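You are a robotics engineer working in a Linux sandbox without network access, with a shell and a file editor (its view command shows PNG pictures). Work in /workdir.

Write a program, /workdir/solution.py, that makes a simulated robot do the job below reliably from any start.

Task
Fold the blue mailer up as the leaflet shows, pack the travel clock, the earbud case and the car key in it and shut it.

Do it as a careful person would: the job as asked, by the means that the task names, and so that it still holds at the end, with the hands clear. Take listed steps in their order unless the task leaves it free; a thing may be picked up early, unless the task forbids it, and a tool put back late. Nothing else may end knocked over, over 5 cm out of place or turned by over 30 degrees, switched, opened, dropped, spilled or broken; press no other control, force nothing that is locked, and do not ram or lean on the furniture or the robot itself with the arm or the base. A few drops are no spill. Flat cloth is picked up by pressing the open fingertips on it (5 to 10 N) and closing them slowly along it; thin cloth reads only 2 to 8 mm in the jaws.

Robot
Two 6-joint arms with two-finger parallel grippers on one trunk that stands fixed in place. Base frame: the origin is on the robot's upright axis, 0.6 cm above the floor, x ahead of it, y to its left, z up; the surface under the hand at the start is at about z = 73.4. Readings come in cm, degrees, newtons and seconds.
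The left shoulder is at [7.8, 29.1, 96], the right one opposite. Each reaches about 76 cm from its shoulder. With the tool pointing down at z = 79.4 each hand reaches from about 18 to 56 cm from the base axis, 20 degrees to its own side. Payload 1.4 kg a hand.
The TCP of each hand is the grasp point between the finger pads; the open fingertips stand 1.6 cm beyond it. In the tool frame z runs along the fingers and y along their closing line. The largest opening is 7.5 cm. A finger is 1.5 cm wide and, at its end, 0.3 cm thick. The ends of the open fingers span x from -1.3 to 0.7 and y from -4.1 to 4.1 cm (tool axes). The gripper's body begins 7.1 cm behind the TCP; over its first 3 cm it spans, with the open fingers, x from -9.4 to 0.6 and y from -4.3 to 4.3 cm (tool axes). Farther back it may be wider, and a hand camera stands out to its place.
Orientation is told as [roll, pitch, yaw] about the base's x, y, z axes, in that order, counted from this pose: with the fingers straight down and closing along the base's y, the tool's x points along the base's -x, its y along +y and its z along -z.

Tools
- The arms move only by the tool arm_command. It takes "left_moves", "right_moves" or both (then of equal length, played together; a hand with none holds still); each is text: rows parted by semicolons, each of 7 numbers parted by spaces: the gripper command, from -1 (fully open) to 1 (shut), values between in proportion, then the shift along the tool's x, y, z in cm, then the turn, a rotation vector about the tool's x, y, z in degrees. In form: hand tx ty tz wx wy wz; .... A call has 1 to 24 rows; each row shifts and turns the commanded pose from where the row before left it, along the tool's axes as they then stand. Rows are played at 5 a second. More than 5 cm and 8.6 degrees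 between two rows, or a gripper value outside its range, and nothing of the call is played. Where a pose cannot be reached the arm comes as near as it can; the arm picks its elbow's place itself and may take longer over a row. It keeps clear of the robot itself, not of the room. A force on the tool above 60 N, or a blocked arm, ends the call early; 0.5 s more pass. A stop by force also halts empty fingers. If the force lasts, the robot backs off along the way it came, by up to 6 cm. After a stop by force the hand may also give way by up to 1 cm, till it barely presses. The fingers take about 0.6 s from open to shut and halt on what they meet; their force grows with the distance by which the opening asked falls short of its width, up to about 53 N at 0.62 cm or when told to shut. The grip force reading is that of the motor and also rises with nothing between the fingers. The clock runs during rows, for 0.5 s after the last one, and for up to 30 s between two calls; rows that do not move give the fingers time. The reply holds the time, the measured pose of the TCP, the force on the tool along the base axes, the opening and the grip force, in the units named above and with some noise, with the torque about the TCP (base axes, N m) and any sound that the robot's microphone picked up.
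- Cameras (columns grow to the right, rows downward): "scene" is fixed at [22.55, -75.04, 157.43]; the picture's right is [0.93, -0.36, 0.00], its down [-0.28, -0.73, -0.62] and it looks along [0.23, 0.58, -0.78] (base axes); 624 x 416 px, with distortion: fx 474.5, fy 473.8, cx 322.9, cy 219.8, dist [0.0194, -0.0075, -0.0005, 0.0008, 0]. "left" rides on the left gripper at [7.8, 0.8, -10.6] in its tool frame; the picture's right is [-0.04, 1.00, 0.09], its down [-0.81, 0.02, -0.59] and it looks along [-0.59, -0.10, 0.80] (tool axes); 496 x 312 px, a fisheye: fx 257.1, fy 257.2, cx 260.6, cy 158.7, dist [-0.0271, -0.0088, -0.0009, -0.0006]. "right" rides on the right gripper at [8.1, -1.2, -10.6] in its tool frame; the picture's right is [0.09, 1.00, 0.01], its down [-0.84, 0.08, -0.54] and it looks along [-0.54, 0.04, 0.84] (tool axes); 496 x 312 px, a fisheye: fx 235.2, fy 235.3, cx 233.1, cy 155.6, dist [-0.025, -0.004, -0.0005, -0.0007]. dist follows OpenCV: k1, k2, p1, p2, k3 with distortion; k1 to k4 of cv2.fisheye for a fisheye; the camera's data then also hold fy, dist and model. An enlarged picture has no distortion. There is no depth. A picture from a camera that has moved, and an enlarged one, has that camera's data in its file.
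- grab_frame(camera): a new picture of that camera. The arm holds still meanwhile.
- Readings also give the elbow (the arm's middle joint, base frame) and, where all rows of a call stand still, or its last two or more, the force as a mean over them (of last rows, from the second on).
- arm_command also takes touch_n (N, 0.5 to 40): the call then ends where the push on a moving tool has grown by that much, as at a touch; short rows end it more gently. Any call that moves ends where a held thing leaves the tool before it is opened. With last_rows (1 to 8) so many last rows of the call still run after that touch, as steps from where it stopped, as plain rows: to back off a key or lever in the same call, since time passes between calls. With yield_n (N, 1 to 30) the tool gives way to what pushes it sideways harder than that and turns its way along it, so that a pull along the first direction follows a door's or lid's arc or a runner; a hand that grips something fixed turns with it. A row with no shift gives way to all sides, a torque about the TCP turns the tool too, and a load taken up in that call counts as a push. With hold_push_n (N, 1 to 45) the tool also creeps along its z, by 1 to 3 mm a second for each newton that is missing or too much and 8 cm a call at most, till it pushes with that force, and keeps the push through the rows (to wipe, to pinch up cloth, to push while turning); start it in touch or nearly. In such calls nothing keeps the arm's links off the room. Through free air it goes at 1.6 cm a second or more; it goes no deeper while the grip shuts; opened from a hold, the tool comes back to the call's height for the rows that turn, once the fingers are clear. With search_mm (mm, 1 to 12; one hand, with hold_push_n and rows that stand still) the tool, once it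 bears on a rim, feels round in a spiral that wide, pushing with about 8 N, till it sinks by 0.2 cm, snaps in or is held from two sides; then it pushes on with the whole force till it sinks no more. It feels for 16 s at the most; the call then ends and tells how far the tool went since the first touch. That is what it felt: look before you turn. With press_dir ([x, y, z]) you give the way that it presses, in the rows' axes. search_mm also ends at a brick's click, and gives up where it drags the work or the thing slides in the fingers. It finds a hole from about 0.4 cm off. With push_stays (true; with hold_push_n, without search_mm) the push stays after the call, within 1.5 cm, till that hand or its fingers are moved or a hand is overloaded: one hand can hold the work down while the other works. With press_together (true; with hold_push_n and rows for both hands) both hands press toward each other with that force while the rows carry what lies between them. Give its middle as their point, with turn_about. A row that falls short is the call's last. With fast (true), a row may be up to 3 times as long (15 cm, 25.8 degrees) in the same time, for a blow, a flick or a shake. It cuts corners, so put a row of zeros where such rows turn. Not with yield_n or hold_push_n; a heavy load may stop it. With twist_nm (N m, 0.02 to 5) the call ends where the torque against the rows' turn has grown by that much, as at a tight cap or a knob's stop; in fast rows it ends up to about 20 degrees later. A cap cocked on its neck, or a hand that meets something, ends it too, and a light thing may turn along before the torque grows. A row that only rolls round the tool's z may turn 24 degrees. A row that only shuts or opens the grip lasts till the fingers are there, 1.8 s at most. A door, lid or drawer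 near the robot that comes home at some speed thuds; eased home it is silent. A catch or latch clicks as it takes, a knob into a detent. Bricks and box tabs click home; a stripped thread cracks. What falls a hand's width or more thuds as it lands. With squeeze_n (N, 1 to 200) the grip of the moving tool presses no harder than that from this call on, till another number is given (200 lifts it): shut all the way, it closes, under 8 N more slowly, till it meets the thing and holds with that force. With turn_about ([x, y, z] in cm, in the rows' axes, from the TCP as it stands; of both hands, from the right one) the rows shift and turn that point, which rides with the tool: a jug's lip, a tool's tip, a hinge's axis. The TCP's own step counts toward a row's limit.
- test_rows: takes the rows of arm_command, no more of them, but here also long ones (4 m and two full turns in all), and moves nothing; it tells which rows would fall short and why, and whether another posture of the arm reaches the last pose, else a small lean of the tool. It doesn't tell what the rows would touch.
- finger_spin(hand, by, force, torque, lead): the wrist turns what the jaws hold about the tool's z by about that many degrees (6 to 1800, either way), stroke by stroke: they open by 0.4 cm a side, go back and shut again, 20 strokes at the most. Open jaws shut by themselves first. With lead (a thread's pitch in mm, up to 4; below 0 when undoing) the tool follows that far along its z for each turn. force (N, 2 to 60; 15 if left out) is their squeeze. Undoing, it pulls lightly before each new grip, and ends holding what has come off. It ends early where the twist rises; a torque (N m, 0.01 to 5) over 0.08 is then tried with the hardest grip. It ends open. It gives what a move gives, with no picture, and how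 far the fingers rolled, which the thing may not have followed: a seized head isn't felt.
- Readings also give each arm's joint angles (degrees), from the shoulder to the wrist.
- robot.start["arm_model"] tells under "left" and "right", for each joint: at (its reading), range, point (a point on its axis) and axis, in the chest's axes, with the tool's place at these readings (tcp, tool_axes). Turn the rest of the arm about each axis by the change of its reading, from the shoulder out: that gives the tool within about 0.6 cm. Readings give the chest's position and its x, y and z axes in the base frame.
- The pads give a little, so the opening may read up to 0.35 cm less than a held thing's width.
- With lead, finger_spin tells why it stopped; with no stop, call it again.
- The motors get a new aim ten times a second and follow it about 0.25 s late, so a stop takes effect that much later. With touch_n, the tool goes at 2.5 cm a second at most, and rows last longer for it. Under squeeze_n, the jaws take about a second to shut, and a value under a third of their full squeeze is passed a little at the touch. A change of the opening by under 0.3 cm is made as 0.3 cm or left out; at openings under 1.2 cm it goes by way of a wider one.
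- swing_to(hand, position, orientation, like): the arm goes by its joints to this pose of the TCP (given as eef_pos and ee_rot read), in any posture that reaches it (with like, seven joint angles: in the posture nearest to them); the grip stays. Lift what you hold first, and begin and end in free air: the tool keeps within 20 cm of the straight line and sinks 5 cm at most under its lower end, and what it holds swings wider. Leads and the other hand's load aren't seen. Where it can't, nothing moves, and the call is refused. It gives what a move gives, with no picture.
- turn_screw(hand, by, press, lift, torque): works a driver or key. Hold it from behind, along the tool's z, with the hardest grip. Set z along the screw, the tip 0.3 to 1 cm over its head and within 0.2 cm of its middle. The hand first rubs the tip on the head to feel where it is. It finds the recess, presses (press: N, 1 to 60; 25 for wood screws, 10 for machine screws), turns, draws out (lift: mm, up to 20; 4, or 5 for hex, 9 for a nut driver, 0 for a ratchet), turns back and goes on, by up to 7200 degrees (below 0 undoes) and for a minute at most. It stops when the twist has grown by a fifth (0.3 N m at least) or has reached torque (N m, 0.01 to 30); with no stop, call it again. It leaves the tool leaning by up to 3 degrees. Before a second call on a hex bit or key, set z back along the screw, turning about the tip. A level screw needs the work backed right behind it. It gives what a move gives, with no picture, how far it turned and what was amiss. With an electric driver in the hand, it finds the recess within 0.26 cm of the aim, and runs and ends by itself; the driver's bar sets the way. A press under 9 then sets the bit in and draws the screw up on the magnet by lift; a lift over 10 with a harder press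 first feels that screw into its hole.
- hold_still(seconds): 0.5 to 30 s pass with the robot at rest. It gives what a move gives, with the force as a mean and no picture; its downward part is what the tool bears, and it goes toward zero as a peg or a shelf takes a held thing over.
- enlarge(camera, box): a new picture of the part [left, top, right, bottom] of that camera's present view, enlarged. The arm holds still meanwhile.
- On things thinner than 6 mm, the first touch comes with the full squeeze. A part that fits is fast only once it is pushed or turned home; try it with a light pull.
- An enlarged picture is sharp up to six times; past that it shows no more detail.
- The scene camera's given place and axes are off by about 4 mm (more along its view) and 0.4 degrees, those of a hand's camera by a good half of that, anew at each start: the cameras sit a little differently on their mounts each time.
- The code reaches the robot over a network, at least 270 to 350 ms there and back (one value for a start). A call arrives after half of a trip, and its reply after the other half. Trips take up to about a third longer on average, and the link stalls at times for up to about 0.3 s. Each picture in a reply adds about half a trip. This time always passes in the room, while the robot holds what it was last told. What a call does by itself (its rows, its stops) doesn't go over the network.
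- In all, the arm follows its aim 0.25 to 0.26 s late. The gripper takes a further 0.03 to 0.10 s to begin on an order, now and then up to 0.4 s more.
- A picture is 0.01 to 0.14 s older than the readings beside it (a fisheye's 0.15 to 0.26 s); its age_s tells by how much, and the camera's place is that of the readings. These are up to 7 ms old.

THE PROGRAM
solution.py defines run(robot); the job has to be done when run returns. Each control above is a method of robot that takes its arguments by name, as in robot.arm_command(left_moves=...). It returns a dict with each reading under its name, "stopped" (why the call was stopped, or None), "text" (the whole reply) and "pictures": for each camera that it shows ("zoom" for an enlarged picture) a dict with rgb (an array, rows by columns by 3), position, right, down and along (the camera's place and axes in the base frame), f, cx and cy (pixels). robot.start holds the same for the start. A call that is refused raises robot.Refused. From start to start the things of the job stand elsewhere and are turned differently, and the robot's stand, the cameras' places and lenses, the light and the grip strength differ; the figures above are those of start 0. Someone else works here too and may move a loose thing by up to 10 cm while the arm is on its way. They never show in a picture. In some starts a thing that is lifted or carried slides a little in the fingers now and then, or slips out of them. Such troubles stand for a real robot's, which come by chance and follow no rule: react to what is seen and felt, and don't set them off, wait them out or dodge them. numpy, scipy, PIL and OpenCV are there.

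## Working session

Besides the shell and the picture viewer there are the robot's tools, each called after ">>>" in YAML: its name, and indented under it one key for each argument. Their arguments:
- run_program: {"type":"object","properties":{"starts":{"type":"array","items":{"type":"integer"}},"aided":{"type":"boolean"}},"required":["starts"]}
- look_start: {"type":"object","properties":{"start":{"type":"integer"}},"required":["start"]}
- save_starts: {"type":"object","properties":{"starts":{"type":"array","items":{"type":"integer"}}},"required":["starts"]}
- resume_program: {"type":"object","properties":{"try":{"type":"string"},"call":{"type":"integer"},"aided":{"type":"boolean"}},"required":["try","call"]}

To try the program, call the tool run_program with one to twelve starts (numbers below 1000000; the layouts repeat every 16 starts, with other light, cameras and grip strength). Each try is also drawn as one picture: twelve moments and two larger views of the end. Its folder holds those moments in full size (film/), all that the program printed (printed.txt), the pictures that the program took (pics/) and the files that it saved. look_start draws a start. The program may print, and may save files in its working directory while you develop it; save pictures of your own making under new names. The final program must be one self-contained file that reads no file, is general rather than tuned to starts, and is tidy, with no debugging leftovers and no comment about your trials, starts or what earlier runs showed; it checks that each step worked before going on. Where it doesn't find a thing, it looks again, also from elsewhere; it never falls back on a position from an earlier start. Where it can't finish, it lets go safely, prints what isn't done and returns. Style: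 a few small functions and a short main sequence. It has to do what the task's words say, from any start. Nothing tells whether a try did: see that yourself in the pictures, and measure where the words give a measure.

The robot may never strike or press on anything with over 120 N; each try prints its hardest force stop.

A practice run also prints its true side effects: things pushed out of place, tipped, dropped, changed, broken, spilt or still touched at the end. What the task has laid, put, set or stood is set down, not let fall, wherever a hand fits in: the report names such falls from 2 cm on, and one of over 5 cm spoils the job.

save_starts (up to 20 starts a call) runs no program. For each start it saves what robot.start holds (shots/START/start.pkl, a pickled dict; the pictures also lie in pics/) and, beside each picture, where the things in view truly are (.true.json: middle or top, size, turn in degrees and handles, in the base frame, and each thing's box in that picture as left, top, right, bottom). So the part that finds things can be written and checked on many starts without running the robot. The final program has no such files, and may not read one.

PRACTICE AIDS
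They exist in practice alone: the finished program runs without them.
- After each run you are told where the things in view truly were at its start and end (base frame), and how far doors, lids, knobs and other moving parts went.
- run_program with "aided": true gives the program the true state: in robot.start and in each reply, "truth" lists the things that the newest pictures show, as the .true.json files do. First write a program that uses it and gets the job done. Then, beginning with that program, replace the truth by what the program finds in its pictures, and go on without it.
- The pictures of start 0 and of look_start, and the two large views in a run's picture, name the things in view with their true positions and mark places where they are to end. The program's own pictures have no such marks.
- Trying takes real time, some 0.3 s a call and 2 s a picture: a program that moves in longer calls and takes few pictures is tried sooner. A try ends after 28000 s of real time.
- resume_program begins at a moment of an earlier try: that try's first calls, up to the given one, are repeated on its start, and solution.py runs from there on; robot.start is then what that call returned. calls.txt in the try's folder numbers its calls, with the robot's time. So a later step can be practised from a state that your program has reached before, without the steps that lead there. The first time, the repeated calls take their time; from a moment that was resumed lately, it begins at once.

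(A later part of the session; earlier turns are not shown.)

View /workdir/pics/a.png

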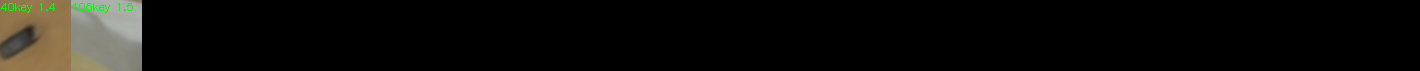

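```bash
cd /workdir; wc -l src/*.py; cat src/8_pack.py; cat src/9_main.py
```

```text
   88 src/0_head.py
  244 src/1_arm.py
   87 src/2_mailer.py
  145 src/3_camera.py
  118 src/4_fit.py
  179 src/5_cell.py
  102 src/6_survey.py
  353 src/7_fold.py
  228 src/8_pack.py
   92 src/9_main.py
 1636 total
# ---------------------------------------------------------------- the three things

PACKING_LEAN = 27  # keeps the gripper's body off the upright lid
SLOTS = {'earbud case': -3.6, 'car key': 3.9, 'travel clock': .4}  # u at which each is set down


def grasps(c, thing, lean):
    """(ease, hand, key) for the ways to take a thing across its width, the easiest first."""
    heads = thing.yaw + np.arange(0, 360, 90 if thing.name == 'travel clock' else 180)
    options = [(hand, key([*thing.place, c.level + .6], lean * cs(head), head, 7.5)) for hand, head in product(HANDS, heads)]
    return sorted(((c.ease(hand, k, shifted(k, 0, 0, 8), drawn_back(k, 7)), hand, k) for hand, k in options), key=lambda option: -option[0])


def rake(c, thing):
    """Draw a thing toward the nearer shoulder with the fingertips."""
    hand = HANDS[int(thing.place[1] < 0)]
    way = unit([6, 30 * SIDE[hand]] - thing.place)
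    keys = [key([*(thing.place + far * way), c.level + z], lean * way, np.degrees(np.arctan2(way[1], way[0])), 2)
            for far, z, lean in ((-6, 5, 50), (-6, .7, 50), (0, .7, 35), (7, .7, 20), (5, 7, 20))]
    c.travel(hand, keys[0])
    c.go(hand, *keys[1:], step=1.5)
    c.things[thing.name] = thing._replace(place=thing.place + 9 * way)


def pick_up(c, name, choose, height):
    """Lift a thing with the hand and key that choose gives for it. It is looked at anew on the way down."""
    thing = c.things[name]
    hand, k = choose(thing)
    if c.arms.pose(HANDS[hand == 'left'])[2, 3] < c.level + 16:
        c.stand_by(HANDS[hand == 'left'])
    c.travel(hand, drawn_back(k, 7))
    if not look_closely(c, name, hand, 2):
        survey(c, [name])
        raise Stuck('the %s had to be sought' % name)
    k = on(pose([*c.things[name].place, 0], [0, 0, turn_between(thing, c.things[name])]) @ pose([*-thing.place, 0]), k)
    c.go(hand, drawn_back(k, 4))
    if c.go(hand, k, step=1, touch_n=8):
        raise Stuck('a finger met something beside the %s' % name)
    look_closely(c, name, hand, 1.3)
    c.go(hand, opened(k, 0), wait=6, squeeze_n=22)
    c.go(hand, shifted(opened(k, 0), 0, 0, height), step=2)
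    check_load(c, hand, name)
    return hand


def check_load(c, hand, name):
    c.check_grip(hand, name, SIZES[name][0] - 1.1, SIZES[name][0] + 1)


def set_down(c, hand, k, height, slack):
    name = c.held[hand]
    c.travel(hand, shifted(k, 0, 0, height))
    check_load(c, hand, name)
    c.go(hand, k, step=1, touch_n=10)
    if c.arms.pose(hand)[2, 3] > k.pose[2, 3] + 1.2:
        c.go(hand, k._replace(push=(0, 0, -6)), step=.5, wait=2)
    check_load(c, hand, name)
    loose = opened(k, min(7.5, c.arms.gap(hand) + slack))
    c.go(hand, loose, wait=3, squeeze_n=200)
    c.held[hand] = None
    c.things[name] = c.things[name]._replace(place=apply(k.pose, TIP)[:2], yaw=yaw_of(k.pose))
    c.go(hand, shifted(loose, 0, 0, height), step=2)


def fairway(c):
    """Points of the table over which the blank and the hands may sweep."""
    stations = [c.box, c.station(*SIDEWAYS)]
    boxes = [changed(c.box, s * change(*stations)) for s in np.linspace(0, 1, 12)]
    turning = [changed(c.station(*a), s * change(c.station(*a), c.station(*b)))
               for a, b in ((SIDEWAYS, HALF_TURNED), (HALF_TURNED, FACING)) for s in np.linspace(0, 1, 6)]
    blank = np.vstack(list(FILL.values()))[::3]
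    return cKDTree(np.vstack([apply(M, blank) for M in boxes] + [apply(M, blank[blank[:, 1] < 12]) for M in turning])[:, :2])


def put_aside(c, name):
    """Move a thing to a free place from which it is easily packed."""
    swept, others, goal = fairway(c), np.array([t.place for t in c.things.values() if t.name != name]), {}
    places = np.array(list(product(range(26, 52 + int(c.ahead), 3), range(-54, 55, 3))), float)
    free = np.min([swept.query(places)[0] - 9, on_table(c, places @ [1, 1j]) - 6, cKDTree(others).query(places)[0] - 10], 0)

    def choose(thing):
        options = [(min(2, ease) - lean / 50, hand, k, lean) for lean in (0, 15, -15, 30) for ease, hand, k in grasps(c, thing, lean) if ease > 0]
        options = [(min(merit, elbow_room(c, name, k)), hand, k, lean) for merit, hand, k, lean in options]
        best = []
        for i in np.argsort(np.linalg.norm(places - thing.place, axis=1) - 8 * np.minimum(free, 3))[:25]:
            for merit, hand, k, lean in sorted(options, key=lambda option: -option[0])[:6]:
                head = np.degrees(np.arctan2(30 * SIDE[hand] - places[i, 1], 6 - places[i, 0]))
                down, up = [key([*places[i], c.level + .6], tilt * cs(head), head) for tilt in (lean, PACKING_LEAN)]
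                ease = c.ease(hand, down, up, shifted(down, 0, 0, 8), shifted(up, 0, 0, 8))
                best.append((min(merit, ease) + min(free[i], 3) / 2 - np.linalg.norm(places[i] - thing.place) / 60, hand, k, down))
        if not best:
            rake(c, thing)
            raise Stuck('the %s lay too far out to take' % name)
        _, hand, k, goal['key'] = max(best, key=lambda option: option[0])
        return hand, k
    set_down(c, pick_up(c, name, choose, 4), goal['key'], 4, 2)


def elbow_room(c, name, k):
    """How far the open fingers stay from the other things."""
    fingers = apply(k.pose, [TIP + [0, y, 0] for y in (-4.2, 4.2)])[:, :2]
    return min(np.linalg.norm(fingers - t.place, axis=1).min() - 4 for t in c.things.values() if t.name != name)


def handy(c, name):
    """The best grasp for packing a thing: (merit, hand, key)."""
    return max(((min(ease, 2 * elbow_room(c, name, k) + 1), hand, k) for ease, hand, k in grasps(c, c.things[name], PACKING_LEAN)),
               key=lambda option: option[0])


def in_box(c, name):
    return apply(inv(c.box), [*c.things[name].place, c.level])[:2]


def packed(c, name):
    return (np.abs(in_box(c, name)) < [8, 5]).all()


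def pack(c, name):
    """Lay a thing in the mailer. For the last one the jaws first spread the other two apart."""
    release_front(c)
    merit, hand, _ = handy(c, name)
    if merit < 0:
        return put_aside(c, name)
    if name == 'travel clock':
        def at(z, gap):
            return on(c.box, key([SLOTS[name], 0, z], (0, -PACKING_LEAN), -90, gap))
        c.travel(hand, at(10, 0))
        c.go(hand, at(.9, 0), step=1, touch_n=8)
        wide = min(6.5, c.things[name].width + .4)
        c.go(hand, *[at(.9, gap) for gap in (*np.linspace(0, wide, 12), wide, wide, 4.5)], at(10, 4.5))
    hand = pick_up(c, name, lambda thing: handy(c, name)[1:], 9)
    set_down(c, hand, on(c.box, key([SLOTS[name], 0, .95], (0, -PACKING_LEAN))), 10.5, .6)


def make_room(c):
    """Wedge the things off the side wall with the fingertips, as the lid's wing comes down there."""
    def at(u, z, gap=0):
        return key([u, .2, z], (-18, -24), -90, gap, -1)
    release_front(c)
    role = max('lr', key=lambda role: c.ease(role, at(7, 9), at(8.7, 1.1)))
    c.travel(role, at(7, 9))
    c.go(role, at(8.1, 5), at(8.7, 3), at(8.7, 1.1), *[at(8.6, 1.1, 1.3)] * 5, at(8.1, 3, 1.3), at(7, 9, 1.3), step=.7)
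    c.count['room', c.mirrored] += 1


# ---------------------------------------------------------------- the lid

UPRIGHT = 88  # the back wall's angle between the locked side walls


def fold_wing(c):
    """Sweep the wing round against the lid and squeeze it there, so that it springs back to a right angle."""
    def upright(lid):
        return fold('lid', {'back': UPRIGHT, 'lid': lid}) @ inv(fold('back', {'back': 90}))

    def at(angle, lid=0, off=0, away=0):
        point = spot('wing+', [90, 0, angle], 12.7, 18 + angle / 70, -.25 - off) + [away, 0, 0]
        return on(upright(lid), key(point, (60, 0), 180, max(0, np.interp(angle, [100, 160], [7.6, 6.3]) - point[1]), -1))

    def squeeze(gap, away=0):
        return on(upright(0), key([5.8 + .84 * away, 5.75 + .3 * gap, 14.5 + .54 * away], (57, 0), 180, gap))
    hold_front(c, 10)
    start, lid = max(0, c.angle('wing+') - 10), c.angle('back') + c.angle('lid') - UPRIGHT
    c.travel('r', at(start, lid, 2.5, 5))
    c.go('r', at(start, lid, 2.5), wait=1)
    c.go('r', *[at(a, np.interp(a, [90, 140], [3, 0])) for a in np.linspace(start, 155, 15)])
    c.go('r', squeeze(0), wait=4, squeeze_n=200)
    c.go('r', *[squeeze(3)] * 3, squeeze(3, 7))
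    c.expect({'wing+': 93, 'lid': -2})


def crease_flap(c):
    def at(flap, lid=0, gap=0, away=0):
        T = fold('flap', {'back': UPRIGHT, 'lid': lid, 'flap': flap}) @ inv(fold('back', {'back': 90}))
        return on(T, key([5.3 + away, 5.9, 20.6], (60, 0), 180, gap))
    hold_front(c, 10)
    flap, lid = c.angle('flap'), c.angle('lid')
    c.travel('r', at(flap, lid, 4, 6))
    c.go('r', at(flap, lid, 4), at(flap, lid), wait=3, squeeze_n=200)
    c.check_grip('r', 'flap')
    c.go('r', *[at(flap + (112 - flap) * s, lid - (30 + lid) * s * s) for s in np.linspace(0, 1, 12)], wait=1)
    c.go('r', *[at(112 - 55 * s, 21 * s * s - 30) for s in np.linspace(0, 1, 6)], *[at(57, -9, 3)] * 3, at(57, -9, 3, 7))
    c.held[c.hand('r')] = None
    c.expect({'flap': 52, 'lid': -9})


def shut(c):
    """While the left hand backs the box, one finger of the right lowers the lid and the other tucks its flap in."""
    def backing(off=0, away=0, force=0):
        return key([1.5 - away, 7.05 + off, 2.8 + .3 * away], (-58, 0), push=(0, -force, 0))

    def on_flap(lid, flap, off=0):
        lean = np.interp(lid, [0, 50], [45, 25]), np.interp(lid, [0, 50], [-10, 5])
        return key(spot('flap', [90, lid, flap], 0, 27, -.3 - off), lean, 0, 7.2, 1)

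    def astride(lid, flap, force=0):
        top = spot('lid', [90, lid], 0, 20.1, -.2)
        span = top - spot('flap', [90, lid, flap], 0, 27.8, -.35)
        roll = min(np.interp(lid, [0, 50], [-15, 5]), -np.degrees(np.arctan2(span[2], span[1])))
        return on(about(top, [-roll, 0, 0]), key(top, (np.interp(lid, [0, 50], [45, 25]), 0), 0, min(7.4, np.linalg.norm(span)), -1,
                                                 (0, *(-force * cs(90 + lid)))))

    def on_lid(lid, off=0, force=0):
        return key(spot('lid', [90, lid], 0, 20.3, -.2 - off), (25, np.interp(lid, [71, 81], [-35, -5])), 0,
                   np.interp(lid, [71, 81], [4, 7]), -1, (0, 0, -force))
    release_front(c)
    lid, flap, hand = c.angle('lid'), c.angle('flap'), c.hand('r')
    c.travel('l', backing(2.5, 8))
    c.go('l', backing(2), backing(), wait=1)
    if lid < 70:
        c.travel('r', on_flap(lid, flap, 2.5))
        c.go('r', *[on_flap(a, flap) for a in np.arange(lid, 26, 6)], *[astride(max(a, lid - 3), 35) for a in (38, 44, 49)], wait=1)
        c.go('r', *[astride(49, 50 + 74 * s, 4 * min(1, 2 * s)) for s in np.linspace(0, 1, 10)])
        c.go('l', backing(force=2))
        c.arms.trim[hand] = change(c.arms.pose(hand), c.placed('r', astride(49, 124)).pose)
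        c.go('r', astride(49, 124, 4), wait=1)
        c.go('r', *[astride(a, 124, 4) for a in np.linspace(49, 71, 16)], wait=1)
        c.arms.trim[hand] = np.zeros(6)
        c.go('r', *[on_lid(a) for a in np.linspace(73, 81, 5)])
    else:
        c.travel('r', on_lid(81, 5))
    c.go('r', *[on_lid(a) for a in np.linspace(82, 91, 5)], on_lid(91, 0, 2), step=1, wait=1)
    c.go('r', on_lid(90), on_lid(90, 1), on_lid(90, 6))
    c.go('l', backing(2.5), backing(2.5, 8))
    c.expect({'lid': 90, 'flap': 90})


# ---------------------------------------------------------------- the job

Step = namedtuple('Step', 'what done do')


def work(c, *steps, tries=4):
    """Again and again do the first of the steps that the cameras do not show as done."""
    counts = dict.fromkeys(steps, 0)
    while step := next((s for s in steps if not s.done()), None):
        counts[step] += 1
        if counts[step] > tries:
            raise Stuck('could not ' + step.what)
        try:
            step.do(c)
        except Stuck as why:
            print('To %s: %s' % (step.what, why))
            withdraw(c, keep=('mailer', 'base'))
        c.look()


def withdraw(c, keep=()):
    for hand in map(c.hand, 'rl'):
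        if c.held[hand] not in keep and (c.held[hand] or c.arms.pose(hand)[2, 3] < c.level + 21):
            with suppress(Stuck):
                c.let_go(hand)


def bent(c, least, *names):
    return lambda: sum(map(c.angle, names)) > least


def facing(c):
    return Step('turn the mailer to the robot', lambda: at_station(c, FACING), face_robot)


def lay_ready(c):
    c.mirrored = bool(abs(yaw_of(c.box)) > 90)
    for name in SLOTS:
        work(c, Step('move the %s out of the way' % name, lambda: fairway(c).query(c.things[name].place)[0] > 7, lambda c: put_aside(c, name)), tries=8)
    work(c, Step('slide the blank into reach', lambda: at_station(c, LAID, 2.5, 6), shove), tries=12)


def raise_walls(c):
    work(c, Step('lift the front wall', bent(c, 15, 'front'), prise_front))
    work(c, Step("lift the lid's flap", bent(c, 15, 'back', 'lid', 'flap'), prise_flap),
         Step('raise the back wall', bent(c, 36, 'back'), raise_back),
         Step('crease the back wall', lambda: c.angle('back') > 75 and 'base' not in c.held.values(), crease_back))
    work(c, Step('raise the front wall', bent(c, 42, 'front'), raise_front), facing(c))


def ear_steps(c):
    return [Step('fold the %s ear' % wall, bent(c, 65, wall + ' ear+'), lambda c, wall=wall: fold_ear(c, wall)) for wall in ('back', 'front')]


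def fold_ears(c):
    for c.mirrored in (c.mirrored, not c.mirrored):
        work(c, facing(c), *ear_steps(c))


def lock_sides(c):
    for c.mirrored in (c.mirrored, not c.mirrored):
        work(c, facing(c), Step('lift the side flap', bent(c, 11, 'outer+', 'top+', 'inner+'), prise_side),
             Step('raise the side wall', lambda: 2 * c.angle('outer+') + c.angle('inner+') > 42, raise_side),
             Step('lock the side wall', lambda: c.count['tabs', c.mirrored] > 1 and bent(c, 255, 'outer+', 'top+', 'inner+')(), lock_side))


def pack_things(c):
    work(c, facing(c), *[Step('pack the ' + name, lambda name=name: packed(c, name), lambda c, name=name: pack(c, name)) for name in SLOTS], tries=8)
    for c.mirrored in (c.mirrored, not c.mirrored):
        work(c, facing(c), Step('make room by the side wall', lambda: c.count['room', c.mirrored], make_room))


def close_lid(c):
    for c.mirrored in (c.mirrored, not c.mirrored):
        work(c, facing(c), Step("fold the lid's wing", bent(c, 80, 'wing+'), fold_wing))
    work(c, Step("crease the lid's flap", bent(c, 35, 'flap'), crease_flap), Step('shut the lid', bent(c, 174, 'back', 'lid'), shut))


STAGES = (('find the mailer', calibrate), ('find the three things', survey), ('lay the blank ready', lay_ready),
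          ('raise the front and back walls', raise_walls), ('fold the ears in', fold_ears), ('lock the side walls', lock_sides),
          ('pack the three things', pack_things), ('shut the lid', close_lid))


def run(robot):
    c = Cell(robot)
    for index, (_, stage) in enumerate(STAGES):
        try:
            stage(c)
        except Stuck as why:
            print('Stopped: %s. Not done: %s.' % (why, '; '.join(what for what, _ in STAGES[index:])))
            return withdraw(c)
    print('The mailer is folded, packed and shut.')
```

```bash
cd /workdir; cat dev/x_s.py; cat dev/x_s2.py; cat dev/build.py; cat dev/hooks.py
```

```text
def pk(c, tag, pic=False):
    _D.since = _D.n; c.overview()
    if pic: Picture(c.arms, c.hand('l')); Picture(c.arms, c.hand('r'))
    t = _true_state(); A = t['angles']; r = c.arms.reply; g = lambda n: A.get(c.hinge(n), np.nan); m = [-1 if c.mirrored else 1, 1, 1]
    e = spot('flap', [g('back'), g('lid'), g('flap')], 0, 29.43, 0)
    print('#%d' % _D.n, tag, 'box', numbers(inv(c.box) @ t['box'])[[0, 1, 2, 5]].round(1), t['tilt'], 'F%.0f B%.0f l%.0f f%.0f w%.0f %.0f edge %.1f %.1f' % (*map(g, ('front', 'back', 'lid', 'flap', 'wing+', 'wing-')), e[1], e[2]),
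          *[x for h in (c.hand('r'), c.hand('l')) for x in ((m * apply(inv(t['box']) @ c.arms.pose(h), TIP)).round(1), np.round(r[h + '_ft_force']))], r[c.hand('r') + '_finger_gap'])
def shut(c, F=124, L=49):
    def backing(off=0, away=0, force=0):
        return key([1.5 - away, 7.05 + off, 2.8 + .3 * away], (-58, 0), push=(0, -force, 0))

    def on_flap(lid, flap, off=0):
        lean = np.interp(lid, [0, 50], [45, 25]), np.interp(lid, [0, 50], [-10, 5])
        return key(spot('flap', [90, lid, flap], 0, 27, -.3 - off), lean, 0, 7.2, 1)

    def astride(lid, flap, force=0):
        top = spot('lid', [90, lid], 0, 20.1, -.2)
        span = top - spot('flap', [90, lid, flap], 0, 27.8, -.35)
        roll = min(np.interp(lid, [0, 50], [-15, 5]), -np.degrees(np.arctan2(span[2], span[1])))
        return on(about(top, [-roll, 0, 0]), key(top, (np.interp(lid, [0, 50], [45, 25]), 0), 0, min(7.4, np.linalg.norm(span)), -1,
                                                 (0, *(-force * cs(90 + lid)))))

    def on_lid(lid, off=0, force=0):
        return key(spot('lid', [90, lid], 0, 20.3, -.2 - off), (25, np.interp(lid, [71, 81], [-35, -5])), 0,
                   np.interp(lid, [71, 81], [4, 7]), -1, (0, 0, -force))
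    release_front(c)
    lid, flap, hand = c.angle('lid'), c.angle('flap'), c.hand('r')
    c.travel('l', backing(2.5, 8))
    c.go('l', backing(2), backing(), wait=1); pk(c, 'backed')
    c.travel('r', on_flap(lid, flap, 2.5))
    c.go('r', *[on_flap(a, flap) for a in np.arange(lid, 26, 6)], *[astride(a, 35) for a in (38, 44, L) if a > lid - 8], wait=1); pk(c, 'down')
    c.go('r', *[astride(L, 50 + (F - 50) * s, 4 * min(1, 2 * s)) for s in np.linspace(0, 1, 10)]); pk(c, 'bent')
    c.go('l', backing(force=2))
    c.arms.trim[hand] = change(c.arms.pose(hand), c.placed('r', astride(L, F)).pose)
    c.go('r', astride(L, F, 4), wait=1); pk(c, 'trimmed', 1)
    c.go('r', *[astride(a, F, 4) for a in np.linspace(L, 71, 10)], wait=1); pk(c, 'tuck', 1)
    c.arms.trim[hand] = np.zeros(6)
    c.go('r', *[on_lid(a) for a in np.linspace(73, 81, 5)]); pk(c, '80')
    c.go('r', *[on_lid(a) for a in np.linspace(84, 91, 3)], on_lid(91, 0, 2), wait=1); pk(c, '91')
    c.go('r', on_lid(90), on_lid(90, 1), on_lid(90, 6))
    c.go('l', backing(2.5), backing(2.5, 8))
    c.expect({'lid': 90, 'flap': 90})
def main(c):
    c.box = c.box @ pose([0, DV, 0]); shut(c); pk(c, 'end')
DV = -.5

def main(c):
    c.box = c.box @ pose([0, .5, 0]); shut(c); c.look()
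"""build.py [final] [R=run:call] [TRUTH=box,things,table] [WATCH=fn,..] [STOP=words,..] [X=extra.py]"""
import sys,glob,pickle
o=dict(a.split('=',1) for a in sys.argv[1:] if '=' in a)
s=''.join(open(f).read() for f in sorted(glob.glob('/workdir/src/*.py')))
if 'final' not in sys.argv:
    st=None
    if 'R' in o:
        st=[pickle.load(open(glob.glob('/workdir/runs/%s*/states.pkl'%r)[0] if '_' not in r else '/workdir/runs/%s/states.pkl'%r,'rb'))[int(n)] for r,n in (x.split(':') for x in o['R'].split(','))]
    if 'def survey' not in s: s=s.replace("STAGES = (","def survey(c): pass\nSTAGES = (")
    L=lambda k,d='':[w.replace('_',' ') if k=='STOP' else w for w in o.get(k,d).split(',') if w]
    s+='\nRESUME=%r\nTRUTH=%r;WATCH=%r;STOP=%r;SAVE=%s;EYE_SET=%s\n'%(st,L('TRUTH'),L('WATCH'),L('STOP'),o.get('SAVE',1),o.get('EYES','(1,0)'))
    s+=open('/workdir/dev/hooks.py').read()+(open(o['X']).read() if 'X' in o else '')
open('/workdir/solution.py','w').write(s)


# ======================= development hooks (not part of the final program)
import pickle, zlib, time as _time, traceback
np.set_printoptions(suppress=True, linewidth=200, precision=2)
_NAMES = {'front wall': 'front', 'back wall': 'back', 'lid': 'lid', 'tuck flap': 'flap'}
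for _n, _s in (('left', '-'), ('right', '+')):
    _NAMES.update({_n + ' ' + a: b + _s for a, b in (('front ear', 'front ear'), ('back ear', 'back ear'), ('outer wall', 'outer'), ('wall top', 'top'), ('inner wall', 'inner'), ('lid wing', 'wing'))})
_SH = lambda n: {'front': 'F', 'back': 'B'}.get(n, n if n in ('lid', 'flap') else ''.join(w[0] for w in n.split()) + n[-1])
class _D: n = 0; truth = {}; G = np.eye(4); states = {}; last = {}; stage = 0; looks = 0; log = []; c = None
_print = print
def _say(*a):
    _D.said.append(' '.join(map(str, a))); open('log.txt', 'w').write('\n'.join(_D.said) + '\n')
print = _say; _D.said = []
def _detail(*a):
    _D.log.append(' '.join(map(str, a))); open('detail.txt', 'w').write('\n'.join(_D.log) + '\n')
class _Robot:
    def __init__(s, r): s.r = r; s.start = r.start; s.Refused = r.Refused; s.take(r.start)
    def take(s, r):
        for t in r.get('truth') or []: _D.truth[t['name']] = dict(t, n=_D.n)
    def __getattr__(s, k):
        def f(**a):
            r = getattr(s.r, k)(**a); _D.n += 1
            if r.get('pictures'): s.take(r)
            if k == 'arm_command':
                extra = [l for l in r['text'].split('\n') if l and not l.startswith(('clock', 'left_', 'right_', 'chest', 'left joints', 'right joints', 'stops so', 'stopped in'))]
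                if extra or r['stopped']: _say('   !! #%d' % _D.n, (r['stopped'] or '')[:100], [e[:190] for e in extra])
            return r
        return f
def _true_state():
    T = _D.truth
    if 'blue mailer' not in T: return None
    m = T['blue mailer']; A = [(0, 0)]; B = [m['centre'][:2]]
    for n, p in {'back wall': (0, 5.9), 'front wall': (0, -5.9), 'left outer wall': (-9.83, 0), 'right outer wall': (9.83, 0)}.items():
        t = T.get('blue mailer ' + n)
        if t and t['n'] >= _D.since: A.append(p); B.append(t['pivot'][:2])
    A = np.array(A) @ [1, 1j]; B = np.array(B) @ [1, 1j]
    r = np.sum((B - B.mean()) * np.conj(A - A.mean())) + 40 * np.exp(1j * np.radians(m['yaw'])); r /= abs(r); p = B.mean() - r * A.mean()
    M = pose([p.real, p.imag, m['centre'][2] if m['tilt'] else (m['centre'][2] + m['foot_top_z'][0] + .15) / 2], [0, 0, np.angle(r, deg=True)])
    ang = {_NAMES[n[12:]]: t['now'] for n, t in T.items() if 'now' in t and t['n'] >= _D.since}
    things = {n: (apply(_D.G, T[n]['centre']), T[n]['yaw'] + 90 + yaw_of(_D.G), T[n]['tilt'], T[n]['size'], T[n]['n'] >= _D.since) for n in SIZES if n in T}
    return dict(box=_D.G @ M, angles=ang, tilt=m['tilt'], things=things)
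_D.since = 0
def _pack(p):
    d = dict(p.data); d['rgb'] = cv2.imencode('.png', d['rgb'])[1]
    return dict(camera=p.camera, data=d, hands={h: tuple(k[:2]) for h, k in p.hands.items()})
def _plain(c):
    d = {k: v for k, v in c.__dict__.items() if k not in ('arms', 'scene', 'things', 'grasp')}
    d['arms'] = dict(aim={h: tuple(k) for h, k in c.arms.aim.items()}, error=c.arms.error, reply={k: v for k, v in c.arms.reply.items() if k not in ('pictures', 'truth')})
    if hasattr(c, 'things'): d['things'] = {n: tuple(t) for n, t in c.things.items()}
    if getattr(c, 'grasp', None): d['grasp'] = tuple(c.grasp)
    d['scene'] = dict(c.scene.__dict__, data=dict(c.scene.data, rgb=c.scene.data['rgb'].shape), hands={h: tuple(k) for h, k in c.scene.hands.items()})
    d['scene'] = {k: v for k, v in d['scene'].items() if k in ('camera', 'data', 'hands', 'given', 'pose')}
    return pickle.loads(pickle.dumps(d))
def _restore(c, d):
    d = dict(d); a = d.pop('arms'); c.arms.aim = {h: Key(*k) for h, k in a['aim'].items()}; c.arms.error = a['error']; c.arms.reply = a['reply']
    c.scene = Picture.__new__(Picture); c.scene.__dict__.update(d.pop('scene')); c.scene.data = dict(c.scene.data, rgb=np.zeros(c.scene.data['rgb'], 'u1'))
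    if 'things' in d: c.things = {n: Thing(*t) for n, t in d.pop('things').items()}
    if 'grasp' in d: c.grasp = Key(*d.pop('grasp'))
    c.__dict__.update(d)
def _checkpoint(c):
    _D.states[_D.n] = zlib.compress(pickle.dumps((_plain(c), {k: getattr(_D, k) for k in ('n', 'truth', 'G', 'last', 'stage', 'looks')})))
    pickle.dump(_D.states, open('states.pkl', 'wb'))
_taken = []
_pinit = Picture.__init__
def _pi(s, *a, **k): _pinit(s, *a, **k); _taken.append(s)
Picture.__init__ = _pi
def _dump(tag, c, before, t):
    if SAVE: pickle.dump(dict(tag=tag, n=_D.n, pics=[_pack(p) for p in _taken], before=before, after=_plain(c), truth=t), open('L%03d_%s.pkl' % (_D.looks, tag.replace(' ', '_')), 'wb'))
    _D.looks += 1; _taken.clear()
def _true_things(c, t, names=None):
    for n, v in t['things'].items():
        if v[4] and (names is None or n in names): c.things[n] = Thing(n, v[0][:2], v[1], min(v[3][:2]))
_look = getattr(Cell, 'look', None)
def _dlook(c, *a, **k):
    before = _plain(c); _D.since = _D.n; _taken.clear(); t0 = _time.process_time()
    fail = None
    try: _look(c, *a, **k)
    except Stuck as e: fail = e
    t = _true_state()
    if 'box' in TRUTH: c.box = t['box'].copy(); c.box[2, 3] = c.level; c.angles.update(t['angles'])
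    if 'things' in TRUTH: _true_things(c, t)
    ang = t['angles'] if t else c.angles
    ch = {n: a for n, a in ang.items() if abs(a - _D.last.get(n, 0)) > 2.5}; _D.last.update(ch)
    err = ''
    if t and 'box' not in TRUTH:
        e = change(t['box'], c.box)[[0, 1, 5]]
        err = (' ERR %s' % e.round(1) if (np.abs(e) > [.25, .25, 1.2]).any() else '') + ''.join(' ERR %s=%.0f(%.0f)' % (_SH(n), c.angles[n], a) for n, a in ang.items() if abs(a - c.angles[n]) > 7 and n[:3] not in ('top', 'inn'))
    line = '  #%d (%.1f %.1f %.0f)%s %s%s' % (_D.n, *c.box[:2, 3], yaw_of(c.box), ' tilt%d' % t['tilt'] if t and t['tilt'] > 1 else '', ' '.join('%s=%.0f' % (_SH(n), a) for n, a in sorted(ch.items())), err)
    if t and _D.tag.startswith(('pack', 'make')): line += ' ' + ' '.join('%s%s y%.0f t%d' % (n[-4:], apply(inv(t['box']), v[0]).round(1), (v[1] - yaw_of(t['box'])) % 180, v[2]) for n, v in t['things'].items() if np.abs(apply(inv(t['box']), v[0])).max() < 12)
    _say(_D.tag, line); _detail('LOOK', line); _dump(_D.tag, c, before, t); _checkpoint(c)
    if fail: raise fail
Cell.look = _dlook; _D.tag = 'start'
_go = Cell.go
def _dgo(c, role, *keys, **k):
    try: return _go(c, role, *keys, **k)
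    finally:
        f = traceback.extract_stack()[-2]; h = c.hand(role); r = c.arms.reply
        if f.name != 'travel':
            tip = apply(inv(c.box) @ c.arms.pose(h), TIP) * [-1 if c.mirrored else 1, 1, 1]; extra = ''
            if f.name in WATCH:
                _D.since = _D.n; c.overview(); t = _true_state(); _taken.pop()
                if t: extra = ' | %s t%d ' % (numbers(inv(c.box) @ t['box'])[[0, 1, 2, 5]].round(1), t['tilt']) + ' '.join('%s=%.0f' % (_SH(n), a) for n, a in sorted(t['angles'].items()) if abs(a - _D.last.get(n, 0)) > 1.5)
            _detail('#%d' % _D.n, f.name, role, 'tip', tip.round(1), 'lag', change(c.arms.aim[h].pose, c.arms.read(h)).round(1), 'F', r[h + '_ft_force'], 'gap', r[h + '_finger_gap'], extra)
Cell.go = _dgo
_work = work
def work(c, *steps, **k):
    def wrap(s):
        def do(c):
            _D.tag = s.what.replace('the ', '').replace("'", '')[:22] + ('~' if c.mirrored else ''); _detail('STEP', _D.tag)
            if any(w in s.what for w in STOP): raise SystemExit
            s.do(c)
        return s._replace(do=do)
    _work(c, *map(wrap, steps), **k)
_calibrate = calibrate
def _dcal(c):
    try: _calibrate(c)
    finally:
        t = _true_state()
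        if t and c.box is not None: _D.G = c.box @ inv(t['box']); _say('cal', change(t['box'], c.box)[[0, 1, 2, 5]], c.arms.error['left'][:6].round(1), c.arms.error['right'][:6].round(1), '#%d' % _D.n)
        _dump('cal', c, None, _true_state())
_survey = survey
def survey(c, *a):
    before = _plain(c); _D.since = _D.n; _taken.clear()
    try: _survey(c, *a)
    finally:
        t = _true_state(); _dump('survey', c, before, t)
        if not a: _D.stage += 1; _checkpoint(c)
        _say('survey #%d %.1f' % (_D.n, c.ahead), *['%s(%.0f %.0f)' % (n[-4:], *v.place) for n, v in c.things.items()])
        for n in (a[0] if a else SIZES):
            if n in c.things: _thing_err(c, t, n, .8, 12)
def _thing_err(c, t, name, far, turn):
    if t and name in t['things']:
        v = t['things'][name]; e = (c.things[name].place - v[0][:2]).round(1), round(turn_between(c.things[name], Thing(name, 0, v[1], 0)))
        if np.abs(e[0]).max() > far or abs(e[1]) > turn: _say('   ERR', name, *e)
_closely = look_closely
def look_closely(c, name, *a):
    before = _plain(c); _D.since = _D.n; _taken.clear()
    try: return _closely(c, name, *a)
    finally:
        t = _true_state(); _dump('close ' + name, c, before, t); _thing_err(c, t, name, .4, 6)
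def _stage(i, f):
    def g(c):
        if i >= _D.stage: _D.stage = i; {calibrate: _dcal, _survey: survey}.get(f, f)(c)
    return g
STAGES = tuple((w, _stage(i, f)) for i, (w, f) in enumerate(STAGES))
_run = run; _cinit = Cell.__init__
def _ci(c, robot):
    if RESUME:
        d, e = min((pickle.loads(zlib.decompress(r)) for r in RESUME), key=lambda s: abs(s[0]['arms']['reply']['clock'] - robot.start['clock']) / 5 + sum(np.abs(np.subtract(s[0]['arms']['reply'][h + '_eef_pos'], robot.start[h + '_eef_pos'])).sum() for h in HANDS)); robot.start = dict(d['arms']['reply'], pictures=dict.fromkeys(HANDS, dict(position=[0, 0, 0], right=[1, 0, 0], down=[0, 1, 0], along=[0, 0, 1])))
    _cinit(c, robot); _D.c = c
    if RESUME:
        _restore(c, d)
        for k, v in e.items(): setattr(_D, k, v)
Cell.__init__ = _ci
def run(robot):
    try: main(Cell(_Robot(robot))) if 'main' in globals() else _run(_Robot(robot))
    except SystemExit: print('dev stop')
    except Exception as e: print(repr(e), [(f.name, f.line[:60]) for f in traceback.extract_tb(e.__traceback__)[-4:]])
    _print(_D.said[-1][:300])
def peek(c, tag='', *cams):
    _D.since = _D.n; c.overview()
    for h in cams: Picture(c.arms, c.hand(h))
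    t = _true_state(); r = c.arms.reply; m = [-1 if c.mirrored else 1, 1, 1]
    print(tag, numbers(inv(c.box) @ t['box'])[[0, 1, 2, 5]].round(1), ' '.join('%s=%.0f' % (_SH(n), a) for n, a in sorted(t['angles'].items()) if abs(a - _D.last.get(n, 0)) > 1.5),
          *[(ro, (m * apply(inv(c.box) @ c.arms.pose(c.hand(ro)), TIP)).round(1).tolist(), r[c.hand(ro) + '_ft_force'], r[c.hand(ro) + '_finger_gap']) for ro in 'r'])
```

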